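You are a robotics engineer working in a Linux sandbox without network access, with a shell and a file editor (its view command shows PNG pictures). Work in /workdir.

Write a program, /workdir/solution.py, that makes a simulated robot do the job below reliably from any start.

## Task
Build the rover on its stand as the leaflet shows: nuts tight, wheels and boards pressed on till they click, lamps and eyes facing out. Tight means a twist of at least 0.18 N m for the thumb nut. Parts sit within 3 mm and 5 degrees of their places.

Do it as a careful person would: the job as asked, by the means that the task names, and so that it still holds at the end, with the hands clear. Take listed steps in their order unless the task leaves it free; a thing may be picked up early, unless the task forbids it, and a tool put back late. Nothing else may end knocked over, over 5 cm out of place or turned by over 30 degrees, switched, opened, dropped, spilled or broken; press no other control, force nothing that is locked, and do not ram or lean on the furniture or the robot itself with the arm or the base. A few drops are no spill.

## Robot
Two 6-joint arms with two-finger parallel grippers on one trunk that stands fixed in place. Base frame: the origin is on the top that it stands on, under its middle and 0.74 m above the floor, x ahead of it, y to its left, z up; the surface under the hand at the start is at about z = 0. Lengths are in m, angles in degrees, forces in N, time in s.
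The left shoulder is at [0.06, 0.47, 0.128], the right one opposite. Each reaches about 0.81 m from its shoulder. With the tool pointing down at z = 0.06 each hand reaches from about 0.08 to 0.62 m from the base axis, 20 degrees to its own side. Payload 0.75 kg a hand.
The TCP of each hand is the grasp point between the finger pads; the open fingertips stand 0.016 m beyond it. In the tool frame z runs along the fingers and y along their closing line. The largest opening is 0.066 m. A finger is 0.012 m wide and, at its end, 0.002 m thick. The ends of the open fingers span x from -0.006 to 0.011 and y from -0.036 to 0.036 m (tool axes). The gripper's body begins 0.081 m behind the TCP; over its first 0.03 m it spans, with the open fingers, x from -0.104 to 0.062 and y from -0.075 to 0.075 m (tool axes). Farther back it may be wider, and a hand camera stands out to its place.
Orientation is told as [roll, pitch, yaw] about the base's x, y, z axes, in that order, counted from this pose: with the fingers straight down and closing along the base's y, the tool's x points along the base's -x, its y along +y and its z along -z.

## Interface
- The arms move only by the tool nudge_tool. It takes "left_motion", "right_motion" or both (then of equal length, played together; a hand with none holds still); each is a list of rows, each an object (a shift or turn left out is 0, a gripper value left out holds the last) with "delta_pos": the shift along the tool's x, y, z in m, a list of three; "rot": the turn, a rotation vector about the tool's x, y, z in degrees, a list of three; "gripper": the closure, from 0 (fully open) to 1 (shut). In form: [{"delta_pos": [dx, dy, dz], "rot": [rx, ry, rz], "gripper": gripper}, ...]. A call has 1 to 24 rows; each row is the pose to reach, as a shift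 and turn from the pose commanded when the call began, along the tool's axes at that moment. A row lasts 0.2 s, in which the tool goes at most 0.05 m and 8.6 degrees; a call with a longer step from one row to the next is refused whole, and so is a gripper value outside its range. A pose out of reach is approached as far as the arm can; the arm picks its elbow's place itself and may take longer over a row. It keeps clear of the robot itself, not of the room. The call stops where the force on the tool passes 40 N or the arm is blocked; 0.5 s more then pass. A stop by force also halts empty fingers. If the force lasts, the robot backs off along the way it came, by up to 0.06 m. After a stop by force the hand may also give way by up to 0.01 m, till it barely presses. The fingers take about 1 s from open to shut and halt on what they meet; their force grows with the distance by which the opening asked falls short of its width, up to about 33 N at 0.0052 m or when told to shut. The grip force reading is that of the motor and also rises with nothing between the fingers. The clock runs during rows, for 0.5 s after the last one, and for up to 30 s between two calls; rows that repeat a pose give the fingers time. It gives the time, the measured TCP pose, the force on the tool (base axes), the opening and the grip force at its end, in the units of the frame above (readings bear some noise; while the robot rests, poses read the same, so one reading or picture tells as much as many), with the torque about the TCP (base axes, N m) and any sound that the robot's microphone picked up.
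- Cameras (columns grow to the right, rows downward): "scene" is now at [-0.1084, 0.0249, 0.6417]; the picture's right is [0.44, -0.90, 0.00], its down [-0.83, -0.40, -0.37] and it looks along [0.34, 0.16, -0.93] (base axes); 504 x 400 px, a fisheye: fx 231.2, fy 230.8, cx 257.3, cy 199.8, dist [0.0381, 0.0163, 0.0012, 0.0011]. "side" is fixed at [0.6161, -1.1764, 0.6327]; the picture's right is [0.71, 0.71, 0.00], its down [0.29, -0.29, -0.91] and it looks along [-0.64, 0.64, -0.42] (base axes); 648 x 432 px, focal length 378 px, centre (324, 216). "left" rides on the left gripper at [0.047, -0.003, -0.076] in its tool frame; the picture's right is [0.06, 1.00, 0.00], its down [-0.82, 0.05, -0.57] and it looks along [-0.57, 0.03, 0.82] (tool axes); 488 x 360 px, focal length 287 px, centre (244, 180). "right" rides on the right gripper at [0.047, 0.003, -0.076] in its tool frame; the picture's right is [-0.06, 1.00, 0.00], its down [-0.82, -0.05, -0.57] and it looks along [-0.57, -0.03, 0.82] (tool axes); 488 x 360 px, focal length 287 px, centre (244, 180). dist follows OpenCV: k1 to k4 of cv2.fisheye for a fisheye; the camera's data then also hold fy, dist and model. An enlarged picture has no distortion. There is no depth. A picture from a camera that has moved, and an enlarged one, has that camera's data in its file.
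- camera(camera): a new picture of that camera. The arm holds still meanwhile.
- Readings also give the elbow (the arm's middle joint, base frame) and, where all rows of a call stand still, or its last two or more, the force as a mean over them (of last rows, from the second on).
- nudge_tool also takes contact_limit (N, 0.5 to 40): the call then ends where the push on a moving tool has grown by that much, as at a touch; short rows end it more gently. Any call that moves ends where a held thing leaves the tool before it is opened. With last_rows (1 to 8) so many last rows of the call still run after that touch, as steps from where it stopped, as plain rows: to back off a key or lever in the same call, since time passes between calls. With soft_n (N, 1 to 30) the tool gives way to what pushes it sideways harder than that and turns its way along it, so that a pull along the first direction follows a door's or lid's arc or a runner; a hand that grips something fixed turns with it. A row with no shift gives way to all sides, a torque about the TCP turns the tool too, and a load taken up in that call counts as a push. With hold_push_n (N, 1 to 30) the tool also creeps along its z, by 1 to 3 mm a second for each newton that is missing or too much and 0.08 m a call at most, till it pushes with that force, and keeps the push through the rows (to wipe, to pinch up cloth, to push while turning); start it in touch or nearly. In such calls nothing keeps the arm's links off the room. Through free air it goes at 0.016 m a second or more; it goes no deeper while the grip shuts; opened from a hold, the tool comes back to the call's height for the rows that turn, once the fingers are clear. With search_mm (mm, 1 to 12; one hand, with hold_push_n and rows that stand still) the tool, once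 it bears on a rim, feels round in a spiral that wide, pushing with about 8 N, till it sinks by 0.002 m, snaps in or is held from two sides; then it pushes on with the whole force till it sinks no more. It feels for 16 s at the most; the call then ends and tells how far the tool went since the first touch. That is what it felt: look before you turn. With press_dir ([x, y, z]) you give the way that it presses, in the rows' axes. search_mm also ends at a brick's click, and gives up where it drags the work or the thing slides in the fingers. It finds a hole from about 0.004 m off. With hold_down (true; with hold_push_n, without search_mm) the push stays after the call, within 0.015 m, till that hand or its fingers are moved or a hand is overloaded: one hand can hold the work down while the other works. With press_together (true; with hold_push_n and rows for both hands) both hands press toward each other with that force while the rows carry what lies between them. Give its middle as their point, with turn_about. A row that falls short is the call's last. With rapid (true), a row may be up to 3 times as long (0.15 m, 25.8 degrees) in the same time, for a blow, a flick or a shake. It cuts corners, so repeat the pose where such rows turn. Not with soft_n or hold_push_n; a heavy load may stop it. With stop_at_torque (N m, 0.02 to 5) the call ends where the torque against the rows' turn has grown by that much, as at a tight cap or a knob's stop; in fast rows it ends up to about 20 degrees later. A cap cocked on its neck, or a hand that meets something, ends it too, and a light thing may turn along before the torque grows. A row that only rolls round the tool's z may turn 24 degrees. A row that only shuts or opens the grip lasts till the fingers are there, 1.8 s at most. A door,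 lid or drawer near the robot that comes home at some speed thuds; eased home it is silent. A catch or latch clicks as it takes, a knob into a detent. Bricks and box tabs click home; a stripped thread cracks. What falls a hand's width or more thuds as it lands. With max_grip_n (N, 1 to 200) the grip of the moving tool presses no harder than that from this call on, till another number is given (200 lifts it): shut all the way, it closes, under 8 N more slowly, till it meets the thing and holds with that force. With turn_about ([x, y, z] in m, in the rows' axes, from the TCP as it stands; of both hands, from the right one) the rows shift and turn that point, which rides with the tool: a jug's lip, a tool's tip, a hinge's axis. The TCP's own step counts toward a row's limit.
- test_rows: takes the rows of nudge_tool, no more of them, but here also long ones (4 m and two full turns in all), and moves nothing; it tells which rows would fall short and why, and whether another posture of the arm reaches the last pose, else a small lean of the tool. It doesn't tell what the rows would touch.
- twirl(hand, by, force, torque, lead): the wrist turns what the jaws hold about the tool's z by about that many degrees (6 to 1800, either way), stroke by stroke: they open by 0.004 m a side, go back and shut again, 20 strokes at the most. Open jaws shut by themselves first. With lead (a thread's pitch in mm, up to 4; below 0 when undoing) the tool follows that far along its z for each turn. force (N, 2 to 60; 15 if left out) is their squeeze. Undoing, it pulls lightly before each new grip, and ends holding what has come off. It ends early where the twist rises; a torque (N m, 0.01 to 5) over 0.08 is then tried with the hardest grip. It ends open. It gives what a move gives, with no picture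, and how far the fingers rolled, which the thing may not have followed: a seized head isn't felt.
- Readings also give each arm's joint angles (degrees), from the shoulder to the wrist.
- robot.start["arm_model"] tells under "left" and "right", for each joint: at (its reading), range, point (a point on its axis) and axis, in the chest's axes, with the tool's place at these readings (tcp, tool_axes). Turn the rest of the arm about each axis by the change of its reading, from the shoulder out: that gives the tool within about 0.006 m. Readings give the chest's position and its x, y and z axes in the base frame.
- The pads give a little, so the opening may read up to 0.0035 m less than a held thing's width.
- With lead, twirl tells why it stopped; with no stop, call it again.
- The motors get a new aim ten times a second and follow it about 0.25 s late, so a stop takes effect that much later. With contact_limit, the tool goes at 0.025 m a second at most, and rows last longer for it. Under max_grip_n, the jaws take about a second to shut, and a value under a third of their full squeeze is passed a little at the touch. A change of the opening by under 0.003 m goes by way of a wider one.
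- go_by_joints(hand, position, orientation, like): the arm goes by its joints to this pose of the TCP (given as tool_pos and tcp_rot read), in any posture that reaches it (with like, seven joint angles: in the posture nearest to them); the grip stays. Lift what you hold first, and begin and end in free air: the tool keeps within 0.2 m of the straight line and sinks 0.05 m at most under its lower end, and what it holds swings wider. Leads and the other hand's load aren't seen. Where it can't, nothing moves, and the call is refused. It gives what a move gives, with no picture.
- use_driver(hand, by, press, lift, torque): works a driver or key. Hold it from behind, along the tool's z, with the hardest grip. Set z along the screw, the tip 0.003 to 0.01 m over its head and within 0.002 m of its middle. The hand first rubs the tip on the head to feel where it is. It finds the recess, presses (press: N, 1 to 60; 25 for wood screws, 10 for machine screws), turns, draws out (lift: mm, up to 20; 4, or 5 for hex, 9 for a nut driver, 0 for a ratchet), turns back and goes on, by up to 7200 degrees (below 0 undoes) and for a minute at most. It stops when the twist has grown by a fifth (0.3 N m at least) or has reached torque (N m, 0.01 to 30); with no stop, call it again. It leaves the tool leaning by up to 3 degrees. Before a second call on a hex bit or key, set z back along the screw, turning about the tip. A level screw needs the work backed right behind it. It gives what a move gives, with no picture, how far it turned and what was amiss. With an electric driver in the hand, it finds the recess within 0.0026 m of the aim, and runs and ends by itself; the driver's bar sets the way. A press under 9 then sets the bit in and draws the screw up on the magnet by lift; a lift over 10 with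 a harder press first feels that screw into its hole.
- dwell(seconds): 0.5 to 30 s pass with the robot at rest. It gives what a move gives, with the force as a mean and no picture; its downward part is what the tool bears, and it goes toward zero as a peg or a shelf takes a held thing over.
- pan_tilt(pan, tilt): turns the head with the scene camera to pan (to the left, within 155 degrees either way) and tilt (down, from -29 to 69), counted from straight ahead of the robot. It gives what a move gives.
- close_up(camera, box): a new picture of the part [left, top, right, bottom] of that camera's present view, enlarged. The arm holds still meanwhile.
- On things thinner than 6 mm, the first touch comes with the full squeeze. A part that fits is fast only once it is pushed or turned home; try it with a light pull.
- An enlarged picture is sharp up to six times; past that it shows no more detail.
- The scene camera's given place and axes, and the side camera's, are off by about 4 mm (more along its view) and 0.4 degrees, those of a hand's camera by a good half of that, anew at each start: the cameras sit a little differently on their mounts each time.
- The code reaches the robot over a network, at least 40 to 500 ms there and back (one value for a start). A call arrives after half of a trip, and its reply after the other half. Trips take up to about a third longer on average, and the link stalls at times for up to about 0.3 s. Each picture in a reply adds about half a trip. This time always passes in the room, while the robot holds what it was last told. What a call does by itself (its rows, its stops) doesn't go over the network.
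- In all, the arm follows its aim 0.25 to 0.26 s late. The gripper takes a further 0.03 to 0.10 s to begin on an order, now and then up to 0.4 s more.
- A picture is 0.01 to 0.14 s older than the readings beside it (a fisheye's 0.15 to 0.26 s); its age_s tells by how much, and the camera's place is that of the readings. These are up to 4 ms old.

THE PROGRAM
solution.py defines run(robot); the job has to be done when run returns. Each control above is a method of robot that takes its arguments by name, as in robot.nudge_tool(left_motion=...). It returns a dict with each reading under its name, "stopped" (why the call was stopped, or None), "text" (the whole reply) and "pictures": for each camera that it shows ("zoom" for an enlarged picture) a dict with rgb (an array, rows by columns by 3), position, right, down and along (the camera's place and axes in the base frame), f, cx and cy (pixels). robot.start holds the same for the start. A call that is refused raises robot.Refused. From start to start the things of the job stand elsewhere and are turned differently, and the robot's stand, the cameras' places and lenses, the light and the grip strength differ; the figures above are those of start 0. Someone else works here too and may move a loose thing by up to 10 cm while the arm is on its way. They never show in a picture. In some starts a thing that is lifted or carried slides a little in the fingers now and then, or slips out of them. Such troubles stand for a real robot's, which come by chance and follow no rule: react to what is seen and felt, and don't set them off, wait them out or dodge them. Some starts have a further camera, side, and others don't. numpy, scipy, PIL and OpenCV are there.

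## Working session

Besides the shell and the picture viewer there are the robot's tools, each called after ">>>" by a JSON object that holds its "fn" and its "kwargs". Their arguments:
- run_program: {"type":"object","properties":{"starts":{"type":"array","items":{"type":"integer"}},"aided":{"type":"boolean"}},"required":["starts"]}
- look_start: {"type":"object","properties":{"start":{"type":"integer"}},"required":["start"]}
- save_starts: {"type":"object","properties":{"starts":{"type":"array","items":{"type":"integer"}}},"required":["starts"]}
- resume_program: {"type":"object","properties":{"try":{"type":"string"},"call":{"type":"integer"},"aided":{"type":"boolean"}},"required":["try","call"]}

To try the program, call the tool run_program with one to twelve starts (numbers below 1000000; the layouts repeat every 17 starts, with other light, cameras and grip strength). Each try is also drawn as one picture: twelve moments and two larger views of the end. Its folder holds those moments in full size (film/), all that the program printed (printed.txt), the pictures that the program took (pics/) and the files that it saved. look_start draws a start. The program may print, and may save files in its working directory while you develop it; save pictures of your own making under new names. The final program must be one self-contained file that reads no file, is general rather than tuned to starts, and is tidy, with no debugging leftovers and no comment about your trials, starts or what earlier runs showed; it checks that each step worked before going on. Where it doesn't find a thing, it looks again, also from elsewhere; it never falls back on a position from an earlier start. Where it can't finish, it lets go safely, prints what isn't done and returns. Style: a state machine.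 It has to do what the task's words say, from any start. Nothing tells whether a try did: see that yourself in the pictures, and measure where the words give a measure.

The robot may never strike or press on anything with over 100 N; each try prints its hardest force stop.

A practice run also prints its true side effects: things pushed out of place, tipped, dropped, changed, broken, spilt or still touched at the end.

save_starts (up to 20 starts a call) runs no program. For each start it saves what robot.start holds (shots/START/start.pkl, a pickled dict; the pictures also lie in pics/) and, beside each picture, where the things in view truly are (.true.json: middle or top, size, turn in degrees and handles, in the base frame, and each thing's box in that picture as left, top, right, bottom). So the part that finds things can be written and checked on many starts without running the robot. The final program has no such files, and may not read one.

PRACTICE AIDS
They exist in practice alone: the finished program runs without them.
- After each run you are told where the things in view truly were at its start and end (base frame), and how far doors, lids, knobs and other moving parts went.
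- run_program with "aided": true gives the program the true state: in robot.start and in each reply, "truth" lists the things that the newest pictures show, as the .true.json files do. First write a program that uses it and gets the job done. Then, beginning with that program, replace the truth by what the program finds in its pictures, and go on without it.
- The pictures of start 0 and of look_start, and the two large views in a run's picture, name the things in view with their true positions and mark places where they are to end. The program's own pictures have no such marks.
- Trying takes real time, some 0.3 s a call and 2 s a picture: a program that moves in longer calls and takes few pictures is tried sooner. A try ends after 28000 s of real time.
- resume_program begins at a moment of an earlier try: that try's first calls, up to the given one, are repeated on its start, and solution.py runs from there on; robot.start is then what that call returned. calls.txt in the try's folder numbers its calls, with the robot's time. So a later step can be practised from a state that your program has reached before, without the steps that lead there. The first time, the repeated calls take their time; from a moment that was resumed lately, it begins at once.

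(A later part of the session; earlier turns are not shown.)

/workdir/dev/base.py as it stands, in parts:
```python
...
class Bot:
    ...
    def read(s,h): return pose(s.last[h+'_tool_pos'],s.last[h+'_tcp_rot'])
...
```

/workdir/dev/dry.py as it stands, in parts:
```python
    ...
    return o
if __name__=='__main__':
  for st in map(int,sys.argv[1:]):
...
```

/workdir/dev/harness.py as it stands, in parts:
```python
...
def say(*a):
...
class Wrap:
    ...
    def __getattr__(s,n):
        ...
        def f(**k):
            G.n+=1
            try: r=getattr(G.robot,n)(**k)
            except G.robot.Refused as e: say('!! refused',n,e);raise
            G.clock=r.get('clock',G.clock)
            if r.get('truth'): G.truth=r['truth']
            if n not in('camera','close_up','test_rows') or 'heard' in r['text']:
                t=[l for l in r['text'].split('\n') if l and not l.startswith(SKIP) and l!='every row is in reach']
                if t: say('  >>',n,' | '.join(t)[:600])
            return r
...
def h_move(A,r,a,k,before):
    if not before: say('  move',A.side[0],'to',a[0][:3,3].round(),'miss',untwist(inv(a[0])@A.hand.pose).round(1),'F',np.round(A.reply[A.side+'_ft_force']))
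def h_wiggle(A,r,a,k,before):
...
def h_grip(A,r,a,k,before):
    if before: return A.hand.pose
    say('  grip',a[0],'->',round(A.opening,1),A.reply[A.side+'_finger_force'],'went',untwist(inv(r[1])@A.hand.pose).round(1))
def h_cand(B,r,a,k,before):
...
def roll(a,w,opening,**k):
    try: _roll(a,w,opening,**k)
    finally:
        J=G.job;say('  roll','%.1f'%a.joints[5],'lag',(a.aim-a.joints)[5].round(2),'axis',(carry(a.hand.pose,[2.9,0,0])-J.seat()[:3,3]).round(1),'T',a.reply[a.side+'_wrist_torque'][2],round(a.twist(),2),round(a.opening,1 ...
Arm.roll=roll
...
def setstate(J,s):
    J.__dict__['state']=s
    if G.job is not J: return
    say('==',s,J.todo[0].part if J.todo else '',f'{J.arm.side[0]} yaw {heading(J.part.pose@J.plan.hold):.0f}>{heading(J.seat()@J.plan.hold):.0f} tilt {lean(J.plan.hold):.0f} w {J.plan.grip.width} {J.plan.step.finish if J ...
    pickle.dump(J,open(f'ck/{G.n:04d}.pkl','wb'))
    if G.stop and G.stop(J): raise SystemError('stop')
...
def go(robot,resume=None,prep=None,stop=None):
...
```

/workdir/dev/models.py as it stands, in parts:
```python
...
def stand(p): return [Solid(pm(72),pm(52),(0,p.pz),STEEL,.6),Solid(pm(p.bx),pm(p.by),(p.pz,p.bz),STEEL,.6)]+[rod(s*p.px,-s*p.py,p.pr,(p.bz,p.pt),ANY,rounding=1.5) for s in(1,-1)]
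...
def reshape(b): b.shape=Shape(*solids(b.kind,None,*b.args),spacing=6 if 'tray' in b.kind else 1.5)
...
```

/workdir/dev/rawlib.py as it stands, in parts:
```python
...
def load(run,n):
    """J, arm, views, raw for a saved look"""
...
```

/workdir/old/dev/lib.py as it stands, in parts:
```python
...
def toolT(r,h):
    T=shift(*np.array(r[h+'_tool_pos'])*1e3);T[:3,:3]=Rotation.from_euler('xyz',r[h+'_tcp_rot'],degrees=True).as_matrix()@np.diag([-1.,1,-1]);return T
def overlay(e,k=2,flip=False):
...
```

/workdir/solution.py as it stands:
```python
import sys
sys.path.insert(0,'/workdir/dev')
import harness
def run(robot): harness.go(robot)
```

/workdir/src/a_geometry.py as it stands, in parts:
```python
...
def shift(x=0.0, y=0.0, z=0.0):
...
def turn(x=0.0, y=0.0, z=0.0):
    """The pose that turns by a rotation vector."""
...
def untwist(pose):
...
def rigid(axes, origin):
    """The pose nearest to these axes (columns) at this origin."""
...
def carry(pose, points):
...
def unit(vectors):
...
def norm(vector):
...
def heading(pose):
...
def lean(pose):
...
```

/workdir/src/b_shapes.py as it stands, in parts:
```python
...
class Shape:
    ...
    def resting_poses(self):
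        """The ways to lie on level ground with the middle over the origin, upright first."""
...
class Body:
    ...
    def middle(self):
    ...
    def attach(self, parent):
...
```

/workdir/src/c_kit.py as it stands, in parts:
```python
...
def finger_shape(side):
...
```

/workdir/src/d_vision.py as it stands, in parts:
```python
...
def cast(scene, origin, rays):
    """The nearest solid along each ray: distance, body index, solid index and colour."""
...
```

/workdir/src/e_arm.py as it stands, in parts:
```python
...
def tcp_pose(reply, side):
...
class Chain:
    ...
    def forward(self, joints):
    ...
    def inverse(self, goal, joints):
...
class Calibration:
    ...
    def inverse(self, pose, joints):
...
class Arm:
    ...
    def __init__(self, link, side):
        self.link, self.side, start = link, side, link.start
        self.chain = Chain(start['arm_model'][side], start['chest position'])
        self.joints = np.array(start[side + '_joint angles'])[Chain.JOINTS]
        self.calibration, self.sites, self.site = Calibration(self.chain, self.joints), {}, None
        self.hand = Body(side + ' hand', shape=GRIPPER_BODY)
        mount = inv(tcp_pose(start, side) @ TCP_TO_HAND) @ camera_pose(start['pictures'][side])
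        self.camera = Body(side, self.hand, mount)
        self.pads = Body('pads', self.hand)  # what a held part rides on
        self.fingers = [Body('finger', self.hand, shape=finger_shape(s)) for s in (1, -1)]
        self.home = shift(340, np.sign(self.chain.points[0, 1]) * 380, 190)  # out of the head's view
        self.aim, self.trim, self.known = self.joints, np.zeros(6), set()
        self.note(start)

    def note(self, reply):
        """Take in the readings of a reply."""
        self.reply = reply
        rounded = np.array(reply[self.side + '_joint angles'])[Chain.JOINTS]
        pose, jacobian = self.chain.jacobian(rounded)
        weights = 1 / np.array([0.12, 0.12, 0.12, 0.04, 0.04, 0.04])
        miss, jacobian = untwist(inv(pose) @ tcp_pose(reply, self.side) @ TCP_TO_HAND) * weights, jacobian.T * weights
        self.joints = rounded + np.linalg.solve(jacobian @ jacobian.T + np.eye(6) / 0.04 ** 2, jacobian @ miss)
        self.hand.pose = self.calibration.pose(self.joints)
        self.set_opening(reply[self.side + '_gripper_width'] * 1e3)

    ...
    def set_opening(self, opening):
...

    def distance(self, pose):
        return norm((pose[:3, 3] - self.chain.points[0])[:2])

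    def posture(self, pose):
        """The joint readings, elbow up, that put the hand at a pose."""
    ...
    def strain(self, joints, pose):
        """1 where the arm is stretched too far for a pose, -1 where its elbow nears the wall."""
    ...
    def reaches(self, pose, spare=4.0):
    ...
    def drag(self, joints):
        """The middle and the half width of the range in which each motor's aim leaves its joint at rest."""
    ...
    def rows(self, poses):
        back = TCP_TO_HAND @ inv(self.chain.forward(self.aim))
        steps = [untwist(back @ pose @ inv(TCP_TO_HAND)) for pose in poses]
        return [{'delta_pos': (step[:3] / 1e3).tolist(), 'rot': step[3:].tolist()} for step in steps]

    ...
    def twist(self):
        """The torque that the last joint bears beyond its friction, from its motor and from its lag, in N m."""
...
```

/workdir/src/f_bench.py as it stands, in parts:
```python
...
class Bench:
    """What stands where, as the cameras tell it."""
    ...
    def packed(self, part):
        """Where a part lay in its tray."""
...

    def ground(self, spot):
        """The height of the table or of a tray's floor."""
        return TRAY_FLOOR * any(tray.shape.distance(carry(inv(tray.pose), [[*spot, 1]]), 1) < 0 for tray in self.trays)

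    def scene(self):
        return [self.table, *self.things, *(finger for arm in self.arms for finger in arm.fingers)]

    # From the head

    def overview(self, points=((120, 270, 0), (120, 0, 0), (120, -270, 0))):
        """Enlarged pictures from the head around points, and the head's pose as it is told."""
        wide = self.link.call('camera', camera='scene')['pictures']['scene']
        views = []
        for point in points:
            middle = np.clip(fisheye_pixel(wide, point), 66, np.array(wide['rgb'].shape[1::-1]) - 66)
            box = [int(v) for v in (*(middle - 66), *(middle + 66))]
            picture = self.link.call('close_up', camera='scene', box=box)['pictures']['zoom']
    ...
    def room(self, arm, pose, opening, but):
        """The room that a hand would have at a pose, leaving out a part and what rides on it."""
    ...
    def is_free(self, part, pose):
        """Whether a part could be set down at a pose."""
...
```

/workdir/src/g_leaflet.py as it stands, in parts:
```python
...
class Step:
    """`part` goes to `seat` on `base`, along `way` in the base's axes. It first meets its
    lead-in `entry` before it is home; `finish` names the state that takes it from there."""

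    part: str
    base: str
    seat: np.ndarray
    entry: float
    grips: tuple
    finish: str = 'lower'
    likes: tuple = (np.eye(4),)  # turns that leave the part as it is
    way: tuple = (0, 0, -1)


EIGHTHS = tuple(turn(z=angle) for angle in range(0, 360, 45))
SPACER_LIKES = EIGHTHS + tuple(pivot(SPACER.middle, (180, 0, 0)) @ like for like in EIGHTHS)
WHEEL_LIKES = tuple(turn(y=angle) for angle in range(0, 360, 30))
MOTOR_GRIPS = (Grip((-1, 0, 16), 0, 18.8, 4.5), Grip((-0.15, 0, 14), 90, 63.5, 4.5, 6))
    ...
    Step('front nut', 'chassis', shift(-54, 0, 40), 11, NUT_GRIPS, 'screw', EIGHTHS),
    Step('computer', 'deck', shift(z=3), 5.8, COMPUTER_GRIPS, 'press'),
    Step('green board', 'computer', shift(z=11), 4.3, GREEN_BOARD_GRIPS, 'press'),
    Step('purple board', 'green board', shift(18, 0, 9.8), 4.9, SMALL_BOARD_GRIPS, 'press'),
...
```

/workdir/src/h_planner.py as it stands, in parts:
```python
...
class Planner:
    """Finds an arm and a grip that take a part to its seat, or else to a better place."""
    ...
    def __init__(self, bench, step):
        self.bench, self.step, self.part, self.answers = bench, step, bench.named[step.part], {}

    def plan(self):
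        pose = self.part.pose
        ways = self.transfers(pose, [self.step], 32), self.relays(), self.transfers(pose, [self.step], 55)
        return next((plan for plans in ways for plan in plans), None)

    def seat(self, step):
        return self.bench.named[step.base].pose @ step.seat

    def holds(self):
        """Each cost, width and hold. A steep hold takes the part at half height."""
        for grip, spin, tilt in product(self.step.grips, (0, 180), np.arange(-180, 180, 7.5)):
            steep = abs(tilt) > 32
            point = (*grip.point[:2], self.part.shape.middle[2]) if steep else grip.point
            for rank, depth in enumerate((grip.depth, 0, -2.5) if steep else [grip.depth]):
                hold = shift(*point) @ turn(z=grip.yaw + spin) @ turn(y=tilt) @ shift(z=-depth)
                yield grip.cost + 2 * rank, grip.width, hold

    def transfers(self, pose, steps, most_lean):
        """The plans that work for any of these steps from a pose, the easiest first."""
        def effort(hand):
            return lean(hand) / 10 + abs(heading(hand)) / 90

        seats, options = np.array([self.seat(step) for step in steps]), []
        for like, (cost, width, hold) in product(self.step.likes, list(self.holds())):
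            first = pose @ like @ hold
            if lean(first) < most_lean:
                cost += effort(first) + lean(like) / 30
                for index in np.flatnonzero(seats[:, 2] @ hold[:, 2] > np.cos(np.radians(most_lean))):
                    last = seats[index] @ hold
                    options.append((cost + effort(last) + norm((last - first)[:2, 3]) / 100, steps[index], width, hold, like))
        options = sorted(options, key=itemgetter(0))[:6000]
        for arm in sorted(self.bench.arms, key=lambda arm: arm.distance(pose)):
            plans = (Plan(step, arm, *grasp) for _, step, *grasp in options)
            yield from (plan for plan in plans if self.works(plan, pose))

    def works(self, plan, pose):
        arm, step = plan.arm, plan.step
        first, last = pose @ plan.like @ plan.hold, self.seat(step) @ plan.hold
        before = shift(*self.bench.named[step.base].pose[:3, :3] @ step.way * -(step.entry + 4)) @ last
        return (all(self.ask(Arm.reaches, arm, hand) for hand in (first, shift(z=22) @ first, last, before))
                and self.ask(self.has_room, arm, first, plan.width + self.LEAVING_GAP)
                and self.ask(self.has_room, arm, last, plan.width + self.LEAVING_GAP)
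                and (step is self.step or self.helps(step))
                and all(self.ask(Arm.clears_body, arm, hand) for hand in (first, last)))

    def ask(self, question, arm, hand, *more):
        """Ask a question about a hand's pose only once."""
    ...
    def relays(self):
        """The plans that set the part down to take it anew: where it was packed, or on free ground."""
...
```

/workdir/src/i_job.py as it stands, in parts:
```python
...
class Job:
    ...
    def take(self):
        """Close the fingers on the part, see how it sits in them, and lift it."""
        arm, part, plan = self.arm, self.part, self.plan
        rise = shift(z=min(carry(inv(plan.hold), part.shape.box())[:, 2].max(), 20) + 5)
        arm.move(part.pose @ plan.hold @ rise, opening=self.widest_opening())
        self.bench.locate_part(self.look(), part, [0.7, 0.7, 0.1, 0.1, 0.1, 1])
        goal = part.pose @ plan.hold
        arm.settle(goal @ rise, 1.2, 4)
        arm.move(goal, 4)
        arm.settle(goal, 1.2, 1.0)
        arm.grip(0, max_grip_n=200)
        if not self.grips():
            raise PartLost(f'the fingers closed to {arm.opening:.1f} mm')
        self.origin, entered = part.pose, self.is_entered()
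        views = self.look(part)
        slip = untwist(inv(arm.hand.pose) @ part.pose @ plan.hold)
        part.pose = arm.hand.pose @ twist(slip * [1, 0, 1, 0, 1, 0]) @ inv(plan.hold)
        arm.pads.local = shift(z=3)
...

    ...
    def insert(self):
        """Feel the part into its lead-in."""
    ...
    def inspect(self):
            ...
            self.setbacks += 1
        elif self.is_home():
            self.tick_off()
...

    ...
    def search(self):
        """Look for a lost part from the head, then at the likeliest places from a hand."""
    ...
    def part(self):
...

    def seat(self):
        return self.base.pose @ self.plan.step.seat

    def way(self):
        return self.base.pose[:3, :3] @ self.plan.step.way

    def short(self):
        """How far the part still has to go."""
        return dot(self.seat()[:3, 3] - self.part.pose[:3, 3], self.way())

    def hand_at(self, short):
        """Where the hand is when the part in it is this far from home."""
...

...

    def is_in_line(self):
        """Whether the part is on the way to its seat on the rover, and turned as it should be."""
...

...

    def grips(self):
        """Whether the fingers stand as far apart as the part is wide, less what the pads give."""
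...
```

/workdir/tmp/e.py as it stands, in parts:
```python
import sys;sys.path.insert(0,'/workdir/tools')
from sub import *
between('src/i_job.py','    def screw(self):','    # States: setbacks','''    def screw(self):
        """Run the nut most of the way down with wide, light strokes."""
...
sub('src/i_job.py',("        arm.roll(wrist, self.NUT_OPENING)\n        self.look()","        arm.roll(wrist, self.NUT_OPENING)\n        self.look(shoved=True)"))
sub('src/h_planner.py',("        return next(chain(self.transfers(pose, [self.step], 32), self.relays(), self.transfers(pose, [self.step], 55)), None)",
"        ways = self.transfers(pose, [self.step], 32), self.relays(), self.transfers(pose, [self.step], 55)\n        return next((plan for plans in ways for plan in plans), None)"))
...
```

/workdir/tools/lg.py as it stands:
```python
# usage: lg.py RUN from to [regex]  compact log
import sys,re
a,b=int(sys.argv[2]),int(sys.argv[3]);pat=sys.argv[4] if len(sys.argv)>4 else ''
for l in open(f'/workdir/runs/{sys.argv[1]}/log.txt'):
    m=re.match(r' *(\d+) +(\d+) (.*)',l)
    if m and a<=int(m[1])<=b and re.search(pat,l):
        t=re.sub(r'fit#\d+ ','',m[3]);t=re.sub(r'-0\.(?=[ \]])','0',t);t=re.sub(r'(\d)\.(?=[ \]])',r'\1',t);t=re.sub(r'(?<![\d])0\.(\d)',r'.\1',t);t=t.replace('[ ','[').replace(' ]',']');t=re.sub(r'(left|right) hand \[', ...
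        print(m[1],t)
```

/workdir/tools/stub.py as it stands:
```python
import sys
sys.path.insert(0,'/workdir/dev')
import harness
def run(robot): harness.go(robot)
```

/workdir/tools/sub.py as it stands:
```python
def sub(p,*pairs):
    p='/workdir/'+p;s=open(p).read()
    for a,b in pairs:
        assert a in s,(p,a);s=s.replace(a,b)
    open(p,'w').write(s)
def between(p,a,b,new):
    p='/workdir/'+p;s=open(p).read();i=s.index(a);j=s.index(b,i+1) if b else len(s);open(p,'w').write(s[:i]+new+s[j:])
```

```bash
cd /workdir && sed -i 's/J.plan.grip.width/J.plan.width/' dev/harness.py && python3 - <<'E'
import pickle
L=pickle.load(open('/workdir/runs/008_start1/log.pkl','rb'))
for n,k,r,_ in L[:8]:
    print(n,k if n!='nudge_tool' else '',{c:(p['rgb'].shape,p['f'],p['cx'],p['cy']) for c,p in r.get('pictures',{}).items()})
r=pickle.load(open('/workdir/runs/021_start1/raw/'+sorted(__import__('os').listdir('/workdir/runs/021_start1/raw'))[0],'rb'))
print([(v[1],v[2]) for v in r[1]])
E
python3 tools/lg.py 021_start16 0 50 | cut -c1-120
```

```text
start {} {'scene': ((400, 504, 3), 231.2, 257.3, 199.8), 'right': ((360, 488, 3), 287.1, 244.0, 180.0), 'left': ((360, 488, 3), 287.1, 244.0, 180.0), 'side': ((432, 648, 3), 466.2, 324.0, 216.0)}
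pan_tilt {'pan': 0, 'tilt': 68} {}
camera {'camera': 'scene'} {'scene': ((400, 504, 3), 231.2, 257.3, 199.8)}
close_up {'camera': 'scene', 'box': [103, 144, 235, 276]} {'zoom': ((504, 504, 3), 719.8, 573.4, 212.1)}
close_up {'camera': 'scene', 'box': [191, 145, 323, 277]} {'zoom': ((504, 504, 3), 832.2, 252.9, 207.2)}
close_up {'camera': 'scene', 'box': [279, 145, 411, 277]} {'zoom': ((504, 504, 3), 720.9, -67.9, 208.2)}
go_by_joints {'hand': 'left', 'position': [0.3958998682169406, 0.47059980605302104, 0.244200073089324], 'orientation': [-0.10003261866097682, 0.7999976982478066, -2.5242454427025814e-06], 'like': [-0.2, -3.9, 0.0, 91.5, 0.1, 93.3, -0.2]} {}
nudge_tool  {}
[(287.1, array([243.5, 179.5])), (545.1, array([244.4, 264. ]))]
3 mv z190 [-.1 -1.5 -.6 -.1 0 -.1] F [8 -2 3]
7 mv z190 [-.4 -.2 .5 .1 .1 0] F [8 2 2]
13 == choose chassis 
16 mv z190 [-.1 -.9 -.1 -.1 -.2 0] F [4 1 4]
16 == acquaint chassis 
17 mv z140 [.6 1 .3 -.3 -.3 0] F [2 -6 0]
18 H[.5 -8.9 3.7 -1.1 -2.3 -.7] m .95/246 
18 == choose chassis 
20 == acquaint chassis 
21 mv z125 [-1.1 .8 -1.7 .2 .1 .2] F [-2 13 -4]
22 H[-2.3 -.1 -.6 -.3 -1 -.1] m .85/142 
23 mv z59 [-.5 -.1 -.7 0 .1 .1] F [0 -1 4]
24 H[.4 4.7 -1.2 .4 0 .4] m .15/174 
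24 !! trouble SiteLost the hand does not see what it should
24 == retreat chassis 
26 grip 66.0 -> 66.2 .1 went [.1 0 0 0 0 0]
27 mv z83 [-.2 1.1 -1.7 .2 0 -.1] F [0 -3 -5]
28 mv z190 [.6 .4 .2 .2 -.2 -.1] F [8 -4 2]
34 stand [2.4 .1 0 0 0 1] m .96/152 
34 refind stand [227.3 -42.5 0] -6.0 True
34 == choose chassis 
36 == acquaint chassis 
37 mv z125 [-1 .7 -2.2 .1 .1 0] F [-4 15 -3]
38 H[-1.5 .3 -.5 0 -.5 .2] m .85/143 
39 mv z59 [-.5 .1 0 .1 .1 -.1] F [0 -1 3]
40 H[.3 0 1.2 .1 .1 -.1] m .88/175 
40 == choose chassis 
42 !! AttributeError("'Plan' object has no attribute 'grip'")
```

```bash
cd /workdir && cat > dev/mock.py <<'E'
# kinematic mock robot with a flat-shaded renderer: catches code errors offline. usage: mock.py START [regex of parts] [drop:part:rest ...]
import harness,shutil
from lib import *
rng=np.random.default_rng(0)
def render(scene,pose,f,cx,cy,w,h):
    k=1.5;u,v=np.meshgrid((np.arange(int(w/k))+.5)*w/int(w/k),(np.arange(int(h/k))+.5)*h/int(h/k));rays=unit(np.stack([(u-cx)/f,(v-cy)/f,u*0+1],-1).reshape(-1,3))@pose[:3,:3].T
    d,wh,so,col=cast(scene[::-1],pose[:3,3],rays);P=(rays*np.minimum(d,2000)[:,None]).reshape(*u.shape,3)
    n=unit(np.cross(np.gradient(P,axis=0),np.gradient(P,axis=1)));im=np.nan_to_num(col,nan=165).reshape(P.shape)*(.85+.15*np.abs(n[...,2:]))
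    return np.clip(cv2.resize(im,(w,h),interpolation=cv2.INTER_LINEAR)+rng.normal(0,1.5,(h,w,3)),0,255).astype(np.uint8)
class Mock:
    class Refused(Exception): pass
    def __init__(s,st,drops={}):
        import dry
        J=dry.job(st);s.start=J.link.start;s.B=J.bench;s.A={a.side:a for a in J.arms};s.held={};s.sounds=[];s.latched=set();s.turn={};s.drops=drops;s.clock=0
        for a in J.arms: a.calibration.state[:6]=rng.normal(0,.7,6);a.T=0;a.hand.pose=a.calibration.pose(a.joints)
    def reply(s,stopped=None):
        s.clock+=1;r=dict(stopped=stopped,text='heard: '+', '.join(s.sounds) if s.sounds else '',clock=s.clock);s.sounds=[]
        for k,a in s.A.items():
            t=a.chain.forward(a.joints)@inv(TCP_TO_HAND)@turn(y=180)
            r.update({k+'_tool_pos':t[:3,3]/1e3,k+'_tcp_rot':Rotation.from_matrix(t[:3,:3]).as_euler('xyz',degrees=True),k+'_joint angles':np.insert(a.joints,2,0).round(1),k+'_gripper_width':a.opening/1e3,k+'_ft_force':[0,0,0],k+'_wrist_torque':[0,0,a.T],k+'_finger_force':0})
        return r
    def seat(s,p): st=next(x for x in LEAFLET if x.part==p.name);b=s.B.named[st.base];return st,b,b.pose@st.seat
    def to(s,a,pose):
        q6=a.joints[5];a.aim=a.chain.inverse(pose,a.aim);a.joints=a.aim-a.drag(a.aim)[0]+np.clip(a.joints-a.aim+a.drag(a.aim)[0],-a.drag(a.aim)[1],a.drag(a.aim)[1]);a.hand.pose=a.calibration.pose(a.joints);p=s.held.get(a.side);a.T=0
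        if not p: return
        st,b,seat=s.seat(p);way=b.pose[:3,:3]@st.way;d=(seat-p.pose)[:3,3];floor=6.2 if st.finish=='screw' else 0
        if p.parent is not a.hand:
            s.turn[p]=s.turn.get(p,0)+q6-a.joints[5];p.pose=seat@shift(z=max(0,6.2-s.turn[p]/360));a.T=max(0,s.turn[p]-2200)*.04;return
        over=floor-dot(d,way) if norm(np.cross(d,way))<4 else 0
        if norm(np.cross(d,way))>=4:
            way=np.array([0,0,-1.]);k=s.B.packed(p);over=k[2,3]-p.pose[2,3] if norm((k-p.pose)[:2,3])<5 and lean(p.pose)<5 else s.B.ground(p.middle[:2])-carry(p.pose,p.shape.corner)[:,2].min()
        elif over>0 and st.finish=='press' and p not in s.latched: s.latched.add(p);s.sounds+=['snap']+['pop']*(p.name=='green board');s.latched-={s.B.named['computer']} if p.name=='green board' else set()
        if over>0: a.hand.pose=shift(*-over*way)@a.hand.pose;a.joints=a.calibration.inverse(a.hand.pose,a.joints)
        if p.name in s.drops and p.pose[2,3]>60:
            m=p.middle[:2]+rng.normal(0,8,2);rest=p.shape.resting_poses()[s.drops.pop(p.name)];p.attach(None);s.held.pop(a.side);a.set_opening(0)
            for _ in range(300):
                p.pose=shift(*m,s.B.ground(m))@turn(z=rng.uniform(-180,180))@rest;m=m+rng.normal(0,5,2)
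                if s.B.is_free(p,p.pose): break
            harness.say('MOCK drop',p.middle.round(),untwist(p.pose)[3:].round());return 'the held thing left the tool'
    def nudge_tool(s,left_motion=None,right_motion=None,**k):
        a=s.A['left' if left_motion else 'right'];rows=left_motion or right_motion;assert len(rows)<=24;t=a.chain.forward(a.aim)@inv(TCP_TO_HAND)
        for r in rows:
            if 'gripper' in r: s.grip(a,66*(1-r['gripper']))
            stop=s.to(a,t@twist(np.r_[np.multiply(r['delta_pos'],1e3),r['rot']])@TCP_TO_HAND)
            if stop: return s.reply(stop)
        return s.reply()
    def grip(s,a,o):
        p=s.held.get(a.side)
        if o>0:
            a.set_opening(o)
            if p:
                st,b,seat=s.seat(p);near=norm((seat-p.pose)[:3,3]);p.attach(b if near<9 else None);s.held.pop(a.side)
                if near<3: p.pose=seat
        elif not p:
            a.set_opening(0)
            for p in s.B.parts:
                d=[cast([p],carry(a.hand.pose,[0,33*k,2.5]),-k*a.hand.pose[None,:3,1])[0][0] for k in(1,-1)]
                if sum(d)<66:
                    a.set_opening((41 if p.name=='chassis' else 66-sum(d))-1);s.held[a.side]=p;st,b,seat=s.seat(p)
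                    if st.finish=='press' and p.parent is b and p not in s.latched: s.latched.add(p);s.sounds+=['snap']
                    if not(st.finish=='screw' and p.parent is b): p.attach(a.hand);p.local=shift(y=(d[0]-d[1])/2*(p.name!='chassis'))@p.local
                    break
    def go_by_joints(s,hand,position,orientation,like):
        s.to(s.A[hand],tcp_pose({hand+'_tcp_rot':orientation,hand+'_tool_pos':position},hand)@TCP_TO_HAND);return s.reply()
    def pan_tilt(s,**k): return s.reply()
    dwell=pan_tilt
    def test_rows(s,**k): return {'text':'every row is in reach'}
    def camera(s,camera,box=None):
        pose=s.B.head.pose if camera=='scene' else s.A[camera].camera.pose;p=dict(s.start['pictures'][camera]);h,w=p['rgb'].shape[:2]
        if box and camera=='scene':
            d=np.array([(box[0]+box[2])/2-p['cx'],(box[1]+box[3])/2-p['cy']])/p['f'];d=d*np.tan(norm(d))/norm(d);w=h=504;p.update(f=760,cx=252-760*d[0],cy=252-760*d[1])
        elif box: k=w/(box[2]-box[0]);p.update(f=p['f']*k,cx=(p['cx']-box[0])*k,cy=(p['cy']-box[1])*k)
        p.update(position=pose[:3,3]/1e3,right=pose[:3,0],down=pose[:3,1],along=pose[:3,2])
        if box or camera!='scene': p['rgb']=render(s.B.scene(),pose,p['f'],p['cx'],p['cy'],w,h)
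        return dict(text='',pictures={'zoom' if box else camera:p})
if __name__=='__main__':
    st=int(sys.argv[1]);d=f'/workdir/runs/mock_start{st}';shutil.rmtree(d,ignore_errors=True);os.makedirs(d);os.chdir(d)
    M=Mock(st,{x.split(':')[0]:int(x.split(':')[1]) for x in sys.argv[3:]})
    def prep(J):
        J.todo=[t for t in J.todo if re.search(sys.argv[2] if len(sys.argv)>2 else '',t.part)]
        for t in LEAFLET[:LEAFLET.index(J.todo[-1])]:
            if t not in J.todo:
                for B in(J.bench,M.B): B.named[t.part].parent=B.named[t.base];B.named[t.part].local=t.seat
    harness.go(M,prep=prep)
E
cd dev; (timeout 570 python3 mock.py 1 'chassis|right motor|right wheel|rear spacer' > ../tmp/m1.txt 2>&1 &) ; timeout 560 python3 mock.py 2 'front nut|computer|green|finder'; sleep 5; cat ../tmp/m1.txt; tail -n 12 ../runs/mock_start[12]/log.txt | cut -c1-150
```

```text
FAILED survey front nut AttributeError("'Mock' object has no attribute 'close_up'")
real 0 left 4
FAILED survey chassis AttributeError("'Mock' object has no attribute 'close_up'")
real 0 left 4
==> ../runs/mock_start1/log.txt <==
    views = self.views(arm, Body('gap', arm.hand, shape=Shape(Solid(span(5), span(Arm.OPEN / 2), span(5), ANY))))
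  File "/workdir/dev/harness.py", line 90, in views
    V=_views(B,arm,*a,**k)
  File "/workdir/src/f_bench.py", line 174, in views
    picture = self.link.call('close_up', camera=arm.side, box=box)['pictures']['zoom']
              ~~~~~~~~~~~~~~^^^^^^^^^^^^^^^^^^^^^^^^^^^^^^^^^^^^^^
  File "/workdir/src/e_arm.py", line 142, in call
    reply = getattr(self.robot, control)(**arguments)
  File "/workdir/dev/harness.py", line 17, in f
    try: r=getattr(G.robot,n)(**k)
           ~~~~~~~^^^^^^^^^^^
AttributeError: 'Mock' object has no attribute 'close_up'

==> ../runs/mock_start2/log.txt <==
    views = self.views(arm, Body('gap', arm.hand, shape=Shape(Solid(span(5), span(Arm.OPEN / 2), span(5), ANY))))
  File "/workdir/dev/harness.py", line 90, in views
    V=_views(B,arm,*a,**k)
  File "/workdir/src/f_bench.py", line 174, in views
    picture = self.link.call('close_up', camera=arm.side, box=box)['pictures']['zoom']
              ~~~~~~~~~~~~~~^^^^^^^^^^^^^^^^^^^^^^^^^^^^^^^^^^^^^^
  File "/workdir/src/e_arm.py", line 142, in call
    reply = getattr(self.robot, control)(**arguments)
  File "/workdir/dev/harness.py", line 17, in f
    try: r=getattr(G.robot,n)(**k)
           ~~~~~~~^^^^^^^^^^^
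AttributeError: 'Mock' object has no attribute 'close_up'
```

```bash
cd /workdir/dev; sed -i "s/^if __name__=='__main__':/    close_up=camera\nif __name__=='__main__':/" mock.py; timeout 570 python3 mock.py 1 'chassis|right motor|right wheel|rear spacer' > ../tmp/m1.txt 2>&1 & cd /workdir/dev; timeout 560 python3 mock.py 2 'front nut|computer|green|finder'; wait; cat ../tmp/m1.txt; grep -E '!!|== (choose|search)' ../runs/mock_start[12]/log.txt | cut -d: -f2- | cut -c1-100 | head -40
```

```text
Stopped at the front nut: the fingers closed to 40.0 mm.
Not done: front nut, computer, green board, range finder
real 153 left 4
The rover is built.
real 21 left 0
  13      5 == choose chassis 
  18      7 == choose chassis 
  24      9 == choose chassis 
  48     23 == choose computer 
  53     25 == choose right motor 
  59     27 == choose right motor 
  90     41 == choose computer 
 121     55 == choose right wheel 
 153     70 == choose computer 
 153     70 == choose  
  13      5 == choose front nut 
  18      7 == choose front nut 
  24      9 == choose front nut 
  87     47 !! trouble PartLost it is not on its post
  97     51 == choose front nut 
  97     51 == search front nut 
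 102     52 == choose front nut 
 111     56 !! trouble PartLost the fingers closed to 40.0 mm
 121     60 == choose front nut 
 121     60 == search front nut 
 126     61 == choose front nut 
 135     65 !! trouble PartLost the fingers closed to 40.0 mm
 145     69 == choose front nut 
 145     69 == search front nut 
 150     70 == choose front nut 
 159     74 !! trouble PartLost the fingers closed to 40.0 mm
 169     78 == choose front nut 
 169     78 == search front nut 
 174     79 == choose front nut 
 183     83 !! trouble PartLost the fingers closed to 40.0 mm
 193     87 == choose front nut 
 193     87 == search front nut 
 198     88 == choose front nut 
 207     92 !! trouble PartLost the fingers closed to 40.0 mm
 217     96 == choose front nut 
 217     96 == search front nut 
 222     97 == choose front nut 
 231    101 !! trouble PartLost the fingers closed to 40.0 mm
 241    105 == choose front nut 
 241    105 == search front nut 
```

```bash
cd /workdir/dev; python3 - <<'E'
import sys;sys.path.insert(0,'/workdir/tools')
from sub import *
sub('dev/mock.py',("""            a.set_opening(0)
            for p in s.B.parts:
                d=[cast([p],carry(a.hand.pose,[0,33*k,2.5]),-k*a.hand.pose[None,:3,1])[0][0] for k in(1,-1)]
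                if sum(d)<66:
                    a.set_opening((41 if p.name=='chassis' else 66-sum(d))-1)""","""            w=a.opening;a.set_opening(0);D={p:[cast([p],carry(a.hand.pose,[0,w/2*k,2.5]),-k*a.hand.pose[None,:3,1])[0][0] for k in(1,-1)] for p in s.B.parts}
            for p,d in sorted(D.items(),key=lambda x:sum(x[1])):
                if sum(d)<w:
                    a.set_opening((41 if p.name=='chassis' else w-sum(d))-1)"""),
("    harness.go(M,prep=prep)","        import lib;lib.LEAFLET=LEAFLET[:LEAFLET.index(J.todo[-1])+1]\n    harness.go(M,prep=prep)"))
E
timeout 570 python3 mock.py 1 'battery|deck|purple|left light' battery:2 'purple board:0' 'left light bar:2' > ../tmp/m1.txt 2>&1 & cd /workdir/dev; timeout 560 python3 mock.py 2 'front nut|computer|green|finder'; wait; cat ../tmp/m1.txt; grep -E '!!|== (approach)|MOCK|candid' ../runs/mock_start[12]/log.txt | cut -d: -f2- | cut -c1-170 | head -40
```

```text
Stopped at the front nut: it is not seen in the fingers.
Not done: front nut, computer, green board, range finder
real 82 left 4
Stopped at the left light bar: the fingers closed to 0.0 mm.
Not done: left light bar
real 292 left 1
  32      9 == approach battery l yaw -99>-45 tilt 8 w 57.4 [ 46. 315. 4.]
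  73     27 == approach battery l yaw -46>-0 tilt 15 w 57.4 [ 46. 315. 4.]
 112     45 == approach battery l yaw -90>3 tilt 8 w 33.6 lower
 123     50 MOCK drop [ 40. 311. 33.] [ 8. 90. -8.]
 123     51 !! trouble Stopped the held thing left the tool
 135     55 candidates 9s 0.98 [ 40. 310. 33.] [-123. 11. 124.]; 0.44 [ 36. 330. 16.] [-176. 16. -4.]; 0.41 [ -5. 162. 19.] [ -1. 0. 171.]; 0.36 [ 58. 323. 17.] [ -6. 3. 
 137     56 candidates 5s 0.98 [ 40. 310. 35.] [-122. 11. 121.]; 0.39 [ 53. 322. 22.] [74. 61. 61.];
 139     56 == approach battery l yaw -11>-0 tilt 38 w 33.6 [ 40. 310. 4.]
 180     74 == approach battery l yaw -90>-45 tilt 8 w 57.4 [ 40. 310. 4.]
 219     92 == approach battery l yaw 45>3 tilt 8 w 33.6 lower
 250    106 == approach deck l yaw -9>3 tilt 0 w 59.8 lower
 285    124 == approach purple board r yaw 9>3 tilt 0 w 21.7 press
 296    129 MOCK drop [ 61. -251. 11.] [ 0. 0. -15.]
 296    130 !! trouble Stopped the held thing left the tool
 308    134 candidates 7s 0.96 [ 60. -250. 11.] [ 0. -0. -15.]; 0.48 [ -24. -180. 11.] [-10. 174. -21.]; 0.38 [ 6. -379. 15.] [ -17. -119. 119.]; 0.30 [ 127. -312. 7.] [-
 311    135 candidates 8s 0.99 [ 60. -250. 11.] [ -0. -0. 166.]; 0.07 [ 43. -232. 14.] [ 115. -137. -5.]; 0.00 [ 33. -262. 11.] [ 19. -179. 0.];
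 313    135 == approach purple board r yaw 166>3 tilt 0 w 21.7 press
 346    151 == approach left light bar r yaw 9>-87 tilt 0 w 51.6 lower
 357    156 MOCK drop [ 31. -209. 7.] [ 110. 30. -110.]
 357    157 !! trouble Stopped the held thing left the tool
 369    161 candidates 9s 0.91 [ 30. -209. 7.] [ 110. 30. -110.]; 0.75 [ 33. -204. 30.] [ -29. 110. -109.]; 0.34 [ -10. -170. 12.] [ 0. -0. -81.]; 0.29 [ 29. -373. 13.] [
 372    162 candidates 7s 0.87 [ 31. -209. 7.] [ 110. 30. -110.]; 0.32 [ 18. -166. 26.] [ 83. -54. -74.]; 0.24 [ 56. -173. 7.] [ 75. -65. 76.]; 0.21 [ 35. -173. 12.] [-13
 374    162 == approach left light bar r yaw -149>-0 tilt 52 w 51.6 [ 31. -209. 4.]
 382    167 !! trouble PartLost the fingers closed to 0.0 mm
 395    172 candidates 9s 0.89 [ 30. -209. 7.] [ 109. 30. -110.]; 0.77 [ 33. -204. 30.] [ 31. -110. -111.]; 0.63 [ 19. -189. 30.] [ 80. -52. -52.]; 0.58 [130. -57. 12.] [
 398    173 candidates 6s 0.87 [ 31. -209. 7.] [ 110. 31. -110.]; 0.40 [ 22. -167. 26.] [ 61. 80. 100.]; 0.24 [ 56. -173. 7.] [ 76. -65. 76.]; 0.22 [ 35. -173. 12.] [-134
 400    173 == approach left light bar r yaw -149>-0 tilt 52 w 51.6 [ 31. -209. 4.]
 408    178 !! trouble PartLost the fingers closed to 0.0 mm
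 421    183 candidates 9s 0.89 [ 30. -209. 7.] [ 109. 30. -110.]; 0.77 [ 33. -204. 30.] [ 31. -110. -111.]; 0.58 [130. -57. 12.] [-69. -71. -68.]; 0.28 [ 141. -317. 7.] [
 424    184 candidates 7s 0.86 [ 31. -209. 7.] [ 110. 30. -110.]; 0.34 [ 46. -162. 14.] [ 11. -11. 97.]; 0.30 [ 17. -197. 26.] [90. 14. 17.]; 0.23 [ 23. -166. 28.] [-54. 
 426    184 == approach left light bar r yaw -149>-0 tilt 52 w 51.6 [ 31. -209. 4.]
 434    189 !! trouble PartLost the fingers closed to 0.0 mm
 447    194 candidates 9s 0.89 [ 30. -209. 7.] [ 109. 30. -110.]; 0.77 [ 33. -204. 30.] [ 31. -110. -111.]; 0.64 [ 19. -189. 30.] [ 79. -52. -52.]; 0.59 [130. -57. 12.] [
 450    195 candidates 6s 0.86 [ 31. -209. 7.] [ 110. 31. -110.]; 0.33 [ 16. -197. 24.] [89. 21. 28.]; 0.30 [ 18. -166. 26.] [ 82. -53. -74.]; 0.30 [ 38. -163. 39.] [-71.
 452    195 == approach left light bar r yaw -149>-0 tilt 52 w 51.6 [ 31. -209. 4.]
 460    200 !! trouble PartLost the fingers closed to 0.0 mm
 473    205 candidates 9s 0.89 [ 30. -209. 7.] [ 109. 30. -110.]; 0.77 [ 33. -204. 30.] [ 31. -110. -111.]; 0.63 [ 19. -189. 30.] [ 80. -51. -51.]; 0.58 [130. -57. 12.] [
 476    206 candidates 7s 0.86 [ 31. -209. 7.] [ 110. 30. -110.]; 0.33 [ 16. -197. 24.] [89. 20. 27.]; 0.31 [ 38. -163. 38.] [-71. 49. -34.]; 0.31 [ 18. -166. 26.] [ 83. 
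 478    206 == approach left light bar r yaw -149>-0 tilt 52 w 51.6 [ 31. -209. 4.]
 486    211 !! trouble PartLost the fingers closed to 0.0 mm
```

```bash
cd /workdir; python3 tools/lg.py mock_start2 24 140 '!!|==|grip' | cut -c1-100 | head -30;  python3 tools/lg.py mock_start2 84 100 | cut -c1-130; cat > tmp/t.py <<'E'
import sys;sys.path.insert(0,'/workdir/dev')
import harness
from lib import *
def loadck(f):
    J=pickle.load(open(f,'rb'));F=Bench(None,J.arms);J.bench.stand.shape=F.stand.shape;J.bench.table.shape=F.table.shape
    for a in J.arms:
        a.hand.shape=GRIPPER_BODY
        for f,s in zip(a.fingers,(1,-1)): f.shape=finger_shape(s)
    return J
J=loadck('/workdir/runs/mock_start1/ck/0032.pkl');P=Planner(J.bench,J.todo[0]);a=J.arm
for c,w,h in P.holds():
    if lean(h)<20:
        f=J.part.pose@h;l=P.seat(P.step)@h;q=a.posture(f)
        print(w,round(heading(f)),round(untwist(inv(shift(*f[:3,3])@turn(z=heading(f)))@f)[4]),q.round(),a.strain(q,f),a.reaches(f),a.reaches(shift(z=22)@f),a.reaches(l),round(J.bench.room(a,f,w+7,J.part),1),round(J.bench.room(a,l,w+7,J.part),1))
E
python3 tmp/t.py
```

```text
24 == choose front nut 
26 == approach front nut l yaw 4>11 tilt 0 w 25.2 screw
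29 == take front nut 
33 grip 0 -> 24.2 0 went [0 0 0 0 0 0]
36 == bring front nut 
39 == insert front nut 
46 == screw front nut 
51 grip 34.0 -> 34.0 0 went [0 0 0 0 0 0]
87 !! trouble PartLost it is not on its post
87 == retreat front nut 
89 grip 8.0 -> 8.0 0 went [0 0 0 0 0 0]
97 == choose front nut 
97 == search front nut 
102 == choose front nut 
104 == approach front nut l yaw -15>11 tilt 0 w 25.2 screw
107 == take front nut 
111 grip 0 -> 24.2 0 went [0 0 0 0 0 0]
114 == bring front nut 
117 !! trouble Trouble it is not seen in the fingers
117 == retreat front nut 
125 == bring front nut 
128 == insert front nut 
135 == lower front nut 
84 roll 79.9 lag .1 axis [0 -.1 11.2] T 0 -.07 34.0
85 stand [0 0 0 0 0 0] m .86/354 
85 H[0 0 0 0 0 0] m .86/352 
86 roll 170.2 lag .11 axis [0 .2 11.2] T 0 -.07 34.0
87 roll -9.6 lag -.09 axis [-.3 -.1 11.2] T 0 -.05 .0
87 !! trouble PartLost it is not on its post
87 == retreat front nut 
89 grip 8.0 -> 8.0 0 went [0 0 0 0 0 0]
90 mv z107 [0 -.1 -.1 0 0 0] F [0 0 0]
91 mv z190 [0 0 0 0 0 0] F [0 0 0]
97 stand [-.8 -.6 0 0 0 0] m .95/503 
97 refind stand [190.4 21.3 0] 10.7 True
97 == choose front nut 
97 == search front nut 
99 candidates 8s .86 [133 11 89] [0 1 149]; .71 [186 -33 87] [-68 -70 -68]; .71 [158 -37 74] [91 2 2]; .53 [217 65 50] [70 67 67];
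57.4 81 -15 [ 96. -14. 145.  -1.  62. 177.] 0 False False True 5.0 -4.8
57.4 81 -7 [ 95. -20. 150.  -0.  57. 176.] 0 False False True 5.0 -4.7
57.4 81 0 [ 95. -27. 154.   0.  52. 176.] -1 False False True 5.0 -4.0
57.4 81 8 [ 94. -34. 159.   1.  47. 174.] -1 False False True 5.0 -4.7
57.4 81 15 [ 92. -41. 163.   3.  42. 172.] -1 False False True 5.0 -4.8
57.4 -99 -15 [ 93. -39. 162.   2.  41.  -8.] -1 False False True 5.0 -4.8
57.4 -99 -8 [ 94. -32. 158.   1.  46.  -6.] -1 False False True 5.0 -4.7
57.4 -99 0 [ 95. -25. 153.  -0.  51.  -4.] 0 True False True 5.0 -4.0
57.4 -99 7 [ 95. -19. 149.  -1.  57.  -3.] 0 True True True 5.0 -4.7
57.4 -99 15 [ 96. -12. 144.  -1.  62.  -3.] 0 True True True 5.0 -4.8
33.6 -9 -15 [114. -25. 153. -17.  57. 115.] 0 True False True 5.0 0.3
33.6 -9 -8 [104. -27. 153.  -9.  55. 100.] -1 False False True 5.0 0.9
33.6 -9 0 [ 94. -27. 153.   0.  54.  84.] -1 False False True 5.0 1.5
33.6 -9 7 [ 84. -26. 152.   9.  55.  69.] 0 True False True 5.0 0.9
33.6 -9 15 [ 75. -23. 151.  16.  58.  56.] 0 True True True 5.0 0.3
33.6 171 -15 [  77.  -24.  152.   16.   58. -122.] 0 True False True 5.0 0.3
33.6 171 -7 [  86.  -26.  152.    9.   55. -108.] -1 False False True 5.0 0.9
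33.6 171 0 [ 96. -28. 153.  -0.  54. -93.] -1 False False True 5.0 1.5
33.6 171 8 [106. -27. 153.  -9.  55. -77.] -1 False False True 5.0 0.9
33.6 171 15 [116. -24. 153. -17.  57. -63.] 0 True False True 5.0 0.3
```

```bash
cd /workdir; python3 - <<'E'
import sys;sys.path.insert(0,'/workdir/tools')
from sub import *
sub('src/f_bench.py',("    # From the head\n",'''    # How far a step has got

    def seat(self, step):
        return self.named[step.base].pose @ step.seat

    def way(self, step):
        return self.named[step.base].pose[:3, :3] @ step.way

    def short(self, step):
        """How far the part still has to go."""
        return dot((self.seat(step) - self.named[step.part].pose)[:3, 3], self.way(step))

    def is_within(self, step, short):
        """Whether the part is in line with its seat, turned as it should be, and at most this far short of it."""
        seat, pose, way = self.seat(step), self.named[step.part].pose, self.way(step)
        turns = np.array([untwist(pose @ like @ inv(seat))[3:] for like in step.likes])
        turned = np.linalg.norm(np.cross(turns, way) if step.is_round else turns, axis=1).min()
        return turned < 4.5 and norm(np.cross((pose - seat)[:3, 3], way)) < 2.5 and -3 < self.short(step) < short

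    def is_entered(self, step):
        return self.is_within(step, max(2.5, step.entry - 2.5))

    def is_home(self, step):
        return self.is_within(step, 2.5)

    # From the head
'''))
sub('src/g_leaflet.py',("    way: tuple = (0, 0, -1)\n","    way: tuple = (0, 0, -1)\n\n    @property\n    def is_round(self):\n        return len(self.likes) > 2\n"))
between('src/h_planner.py','    def plan(self)','    def holds','''    def plan(self):
        bench, step, part = self.bench, self.step, self.part
        if bench.is_entered(step):
            part.pose, self.likes = rigid(bench.seat(step)[:3, :3], part.pose[:3, 3]), step.likes[:1]
            return next(self.transfers(part.pose, [step], 32), None)
        ways = self.transfers(part.pose, [step], 32), self.relays(), self.transfers(part.pose, [step], 55)
        return next((plan for plans in ways for plan in plans), None)

''')
sub('src/h_planner.py',("self.seat(","self.bench.seat("),("self.bench.named[step.base].pose[:3, :3] @ step.way *","self.bench.way(step) *"),("self.step.likes","self.likes"),
("        self.bench, self.step, self.part, self.answers = bench, step, bench.named[step.part], {}","        self.bench, self.step, self.part = bench, step, bench.named[step.part]\n        self.likes, self.answers = step.likes, {}"),
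("        return (all(self.ask(Arm.reaches","        return ((step.finish != 'screw' or lean(plan.hold) < 1)\n                and all(self.ask(Arm.reaches"))
between('src/i_job.py','    def seat(self)','    def hand_at','''    def seat(self):
        return self.bench.seat(self.plan.step)

    def way(self):
        return self.bench.way(self.plan.step)

    def short(self):
        return self.bench.short(self.plan.step)

''')
between('src/i_job.py','    def is_in_line','    def grips','')
sub('src/i_job.py',("self.is_entered()","self.bench.is_entered(self.todo[0])"),("self.is_home()","self.bench.is_home(self.todo[0])"),("10.5)","10)"))
sub('dev/mock.py',("D={p:[cast([p],carry(a.hand.pose,[0,w/2*k,2.5]),-k*a.hand.pose[None,:3,1])[0][0] for k in(1,-1)]","D={p:[min(cast([p],carry(a.hand.pose,[x,w/2*k,1]),-k*a.hand.pose[None,:3,1])[0][0] for x in(-4,0,4)) for k in(1,-1)]"))
E
cd dev; timeout 570 python3 mock.py 1 'left light|finder' 'range finder:2' 'left light bar:2' > ../tmp/m1.txt 2>&1 & cd /workdir/dev; timeout 560 python3 mock.py 2 'front nut|computer|green'; wait; cat ../tmp/m1.txt; grep -E '!!|== (approach)|MOCK' ../runs/mock_start[12]/log.txt | cut -d: -f2- | cut -c1-120 | head -24
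```

```text
The rover is built.
real 34 left 0
The rover is built.
real 62 left 0
  25      8 == approach left light bar r yaw 9>-87 tilt 0 w 51.6 lower
  36     13 MOCK drop [ -51. -223. 3.] [-0. 90. 0.]
  36     14 !! trouble Stopped the held thing left the tool
  53     19 == approach left light bar r yaw 0>-0 tilt 52 w 51.6 [ -50. -222. 0.]
  84     33 == approach left light bar r yaw -0>-87 tilt 0 w 51.6 lower
 115     47 == approach range finder r yaw 9>3 tilt 0 w 43.8 lower
 126     52 MOCK drop [ 54. -284. 11.] [-122. 10. 122.]
 126     53 !! trouble Stopped the held thing left the tool
 143     58 == approach range finder r yaw -9>-0 tilt 45 w 43.8 [ 50. -282. 4.]
 174     72 == approach range finder r yaw 0>-177 tilt 0 w 43.8 lower
  26      9 == approach front nut l yaw 4>11 tilt 0 w 25.2 screw
 201    140 == approach computer r yaw -3>11 tilt 0 w 29.6 press
 232    154 == approach green board r yaw -3>11 tilt 0 w 29.6 press
 267    171 == approach computer l yaw 11>11 tilt 0 w 29.6 squeeze
```

```bash
cd /workdir; python3 - <<'E'
import sys;sys.path.insert(0,'/workdir/tools')
from sub import *
sub('src/e_arm.py',('''    def distance(self, pose):
        return norm((pose[:3, 3] - self.chain.points[0])[:2])
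''','''    def distance(self, pose):
        """How far a pose is from the shoulder, and a little more while the arm is parked."""
        return norm((pose[:3, 3] - self.chain.points[0])[:2]) + 100 * (norm((self.hand.pose - self.home)[:3, 3]) < 60)
'''))
E
cat > tools/build.sh <<'E'
# concatenates src/*.py into the self-contained solution.py
cat /workdir/src/*.py > /workdir/solution.py && python3 -c "import ast;ast.parse(open('/workdir/solution.py').read())" && wc -l /workdir/solution.py
E
cp tools/stub.py solution.py; cd dev; timeout 500 python3 mock.py 3 'right wheel'
```

```text
The rover is built.
real 11 left 0
```

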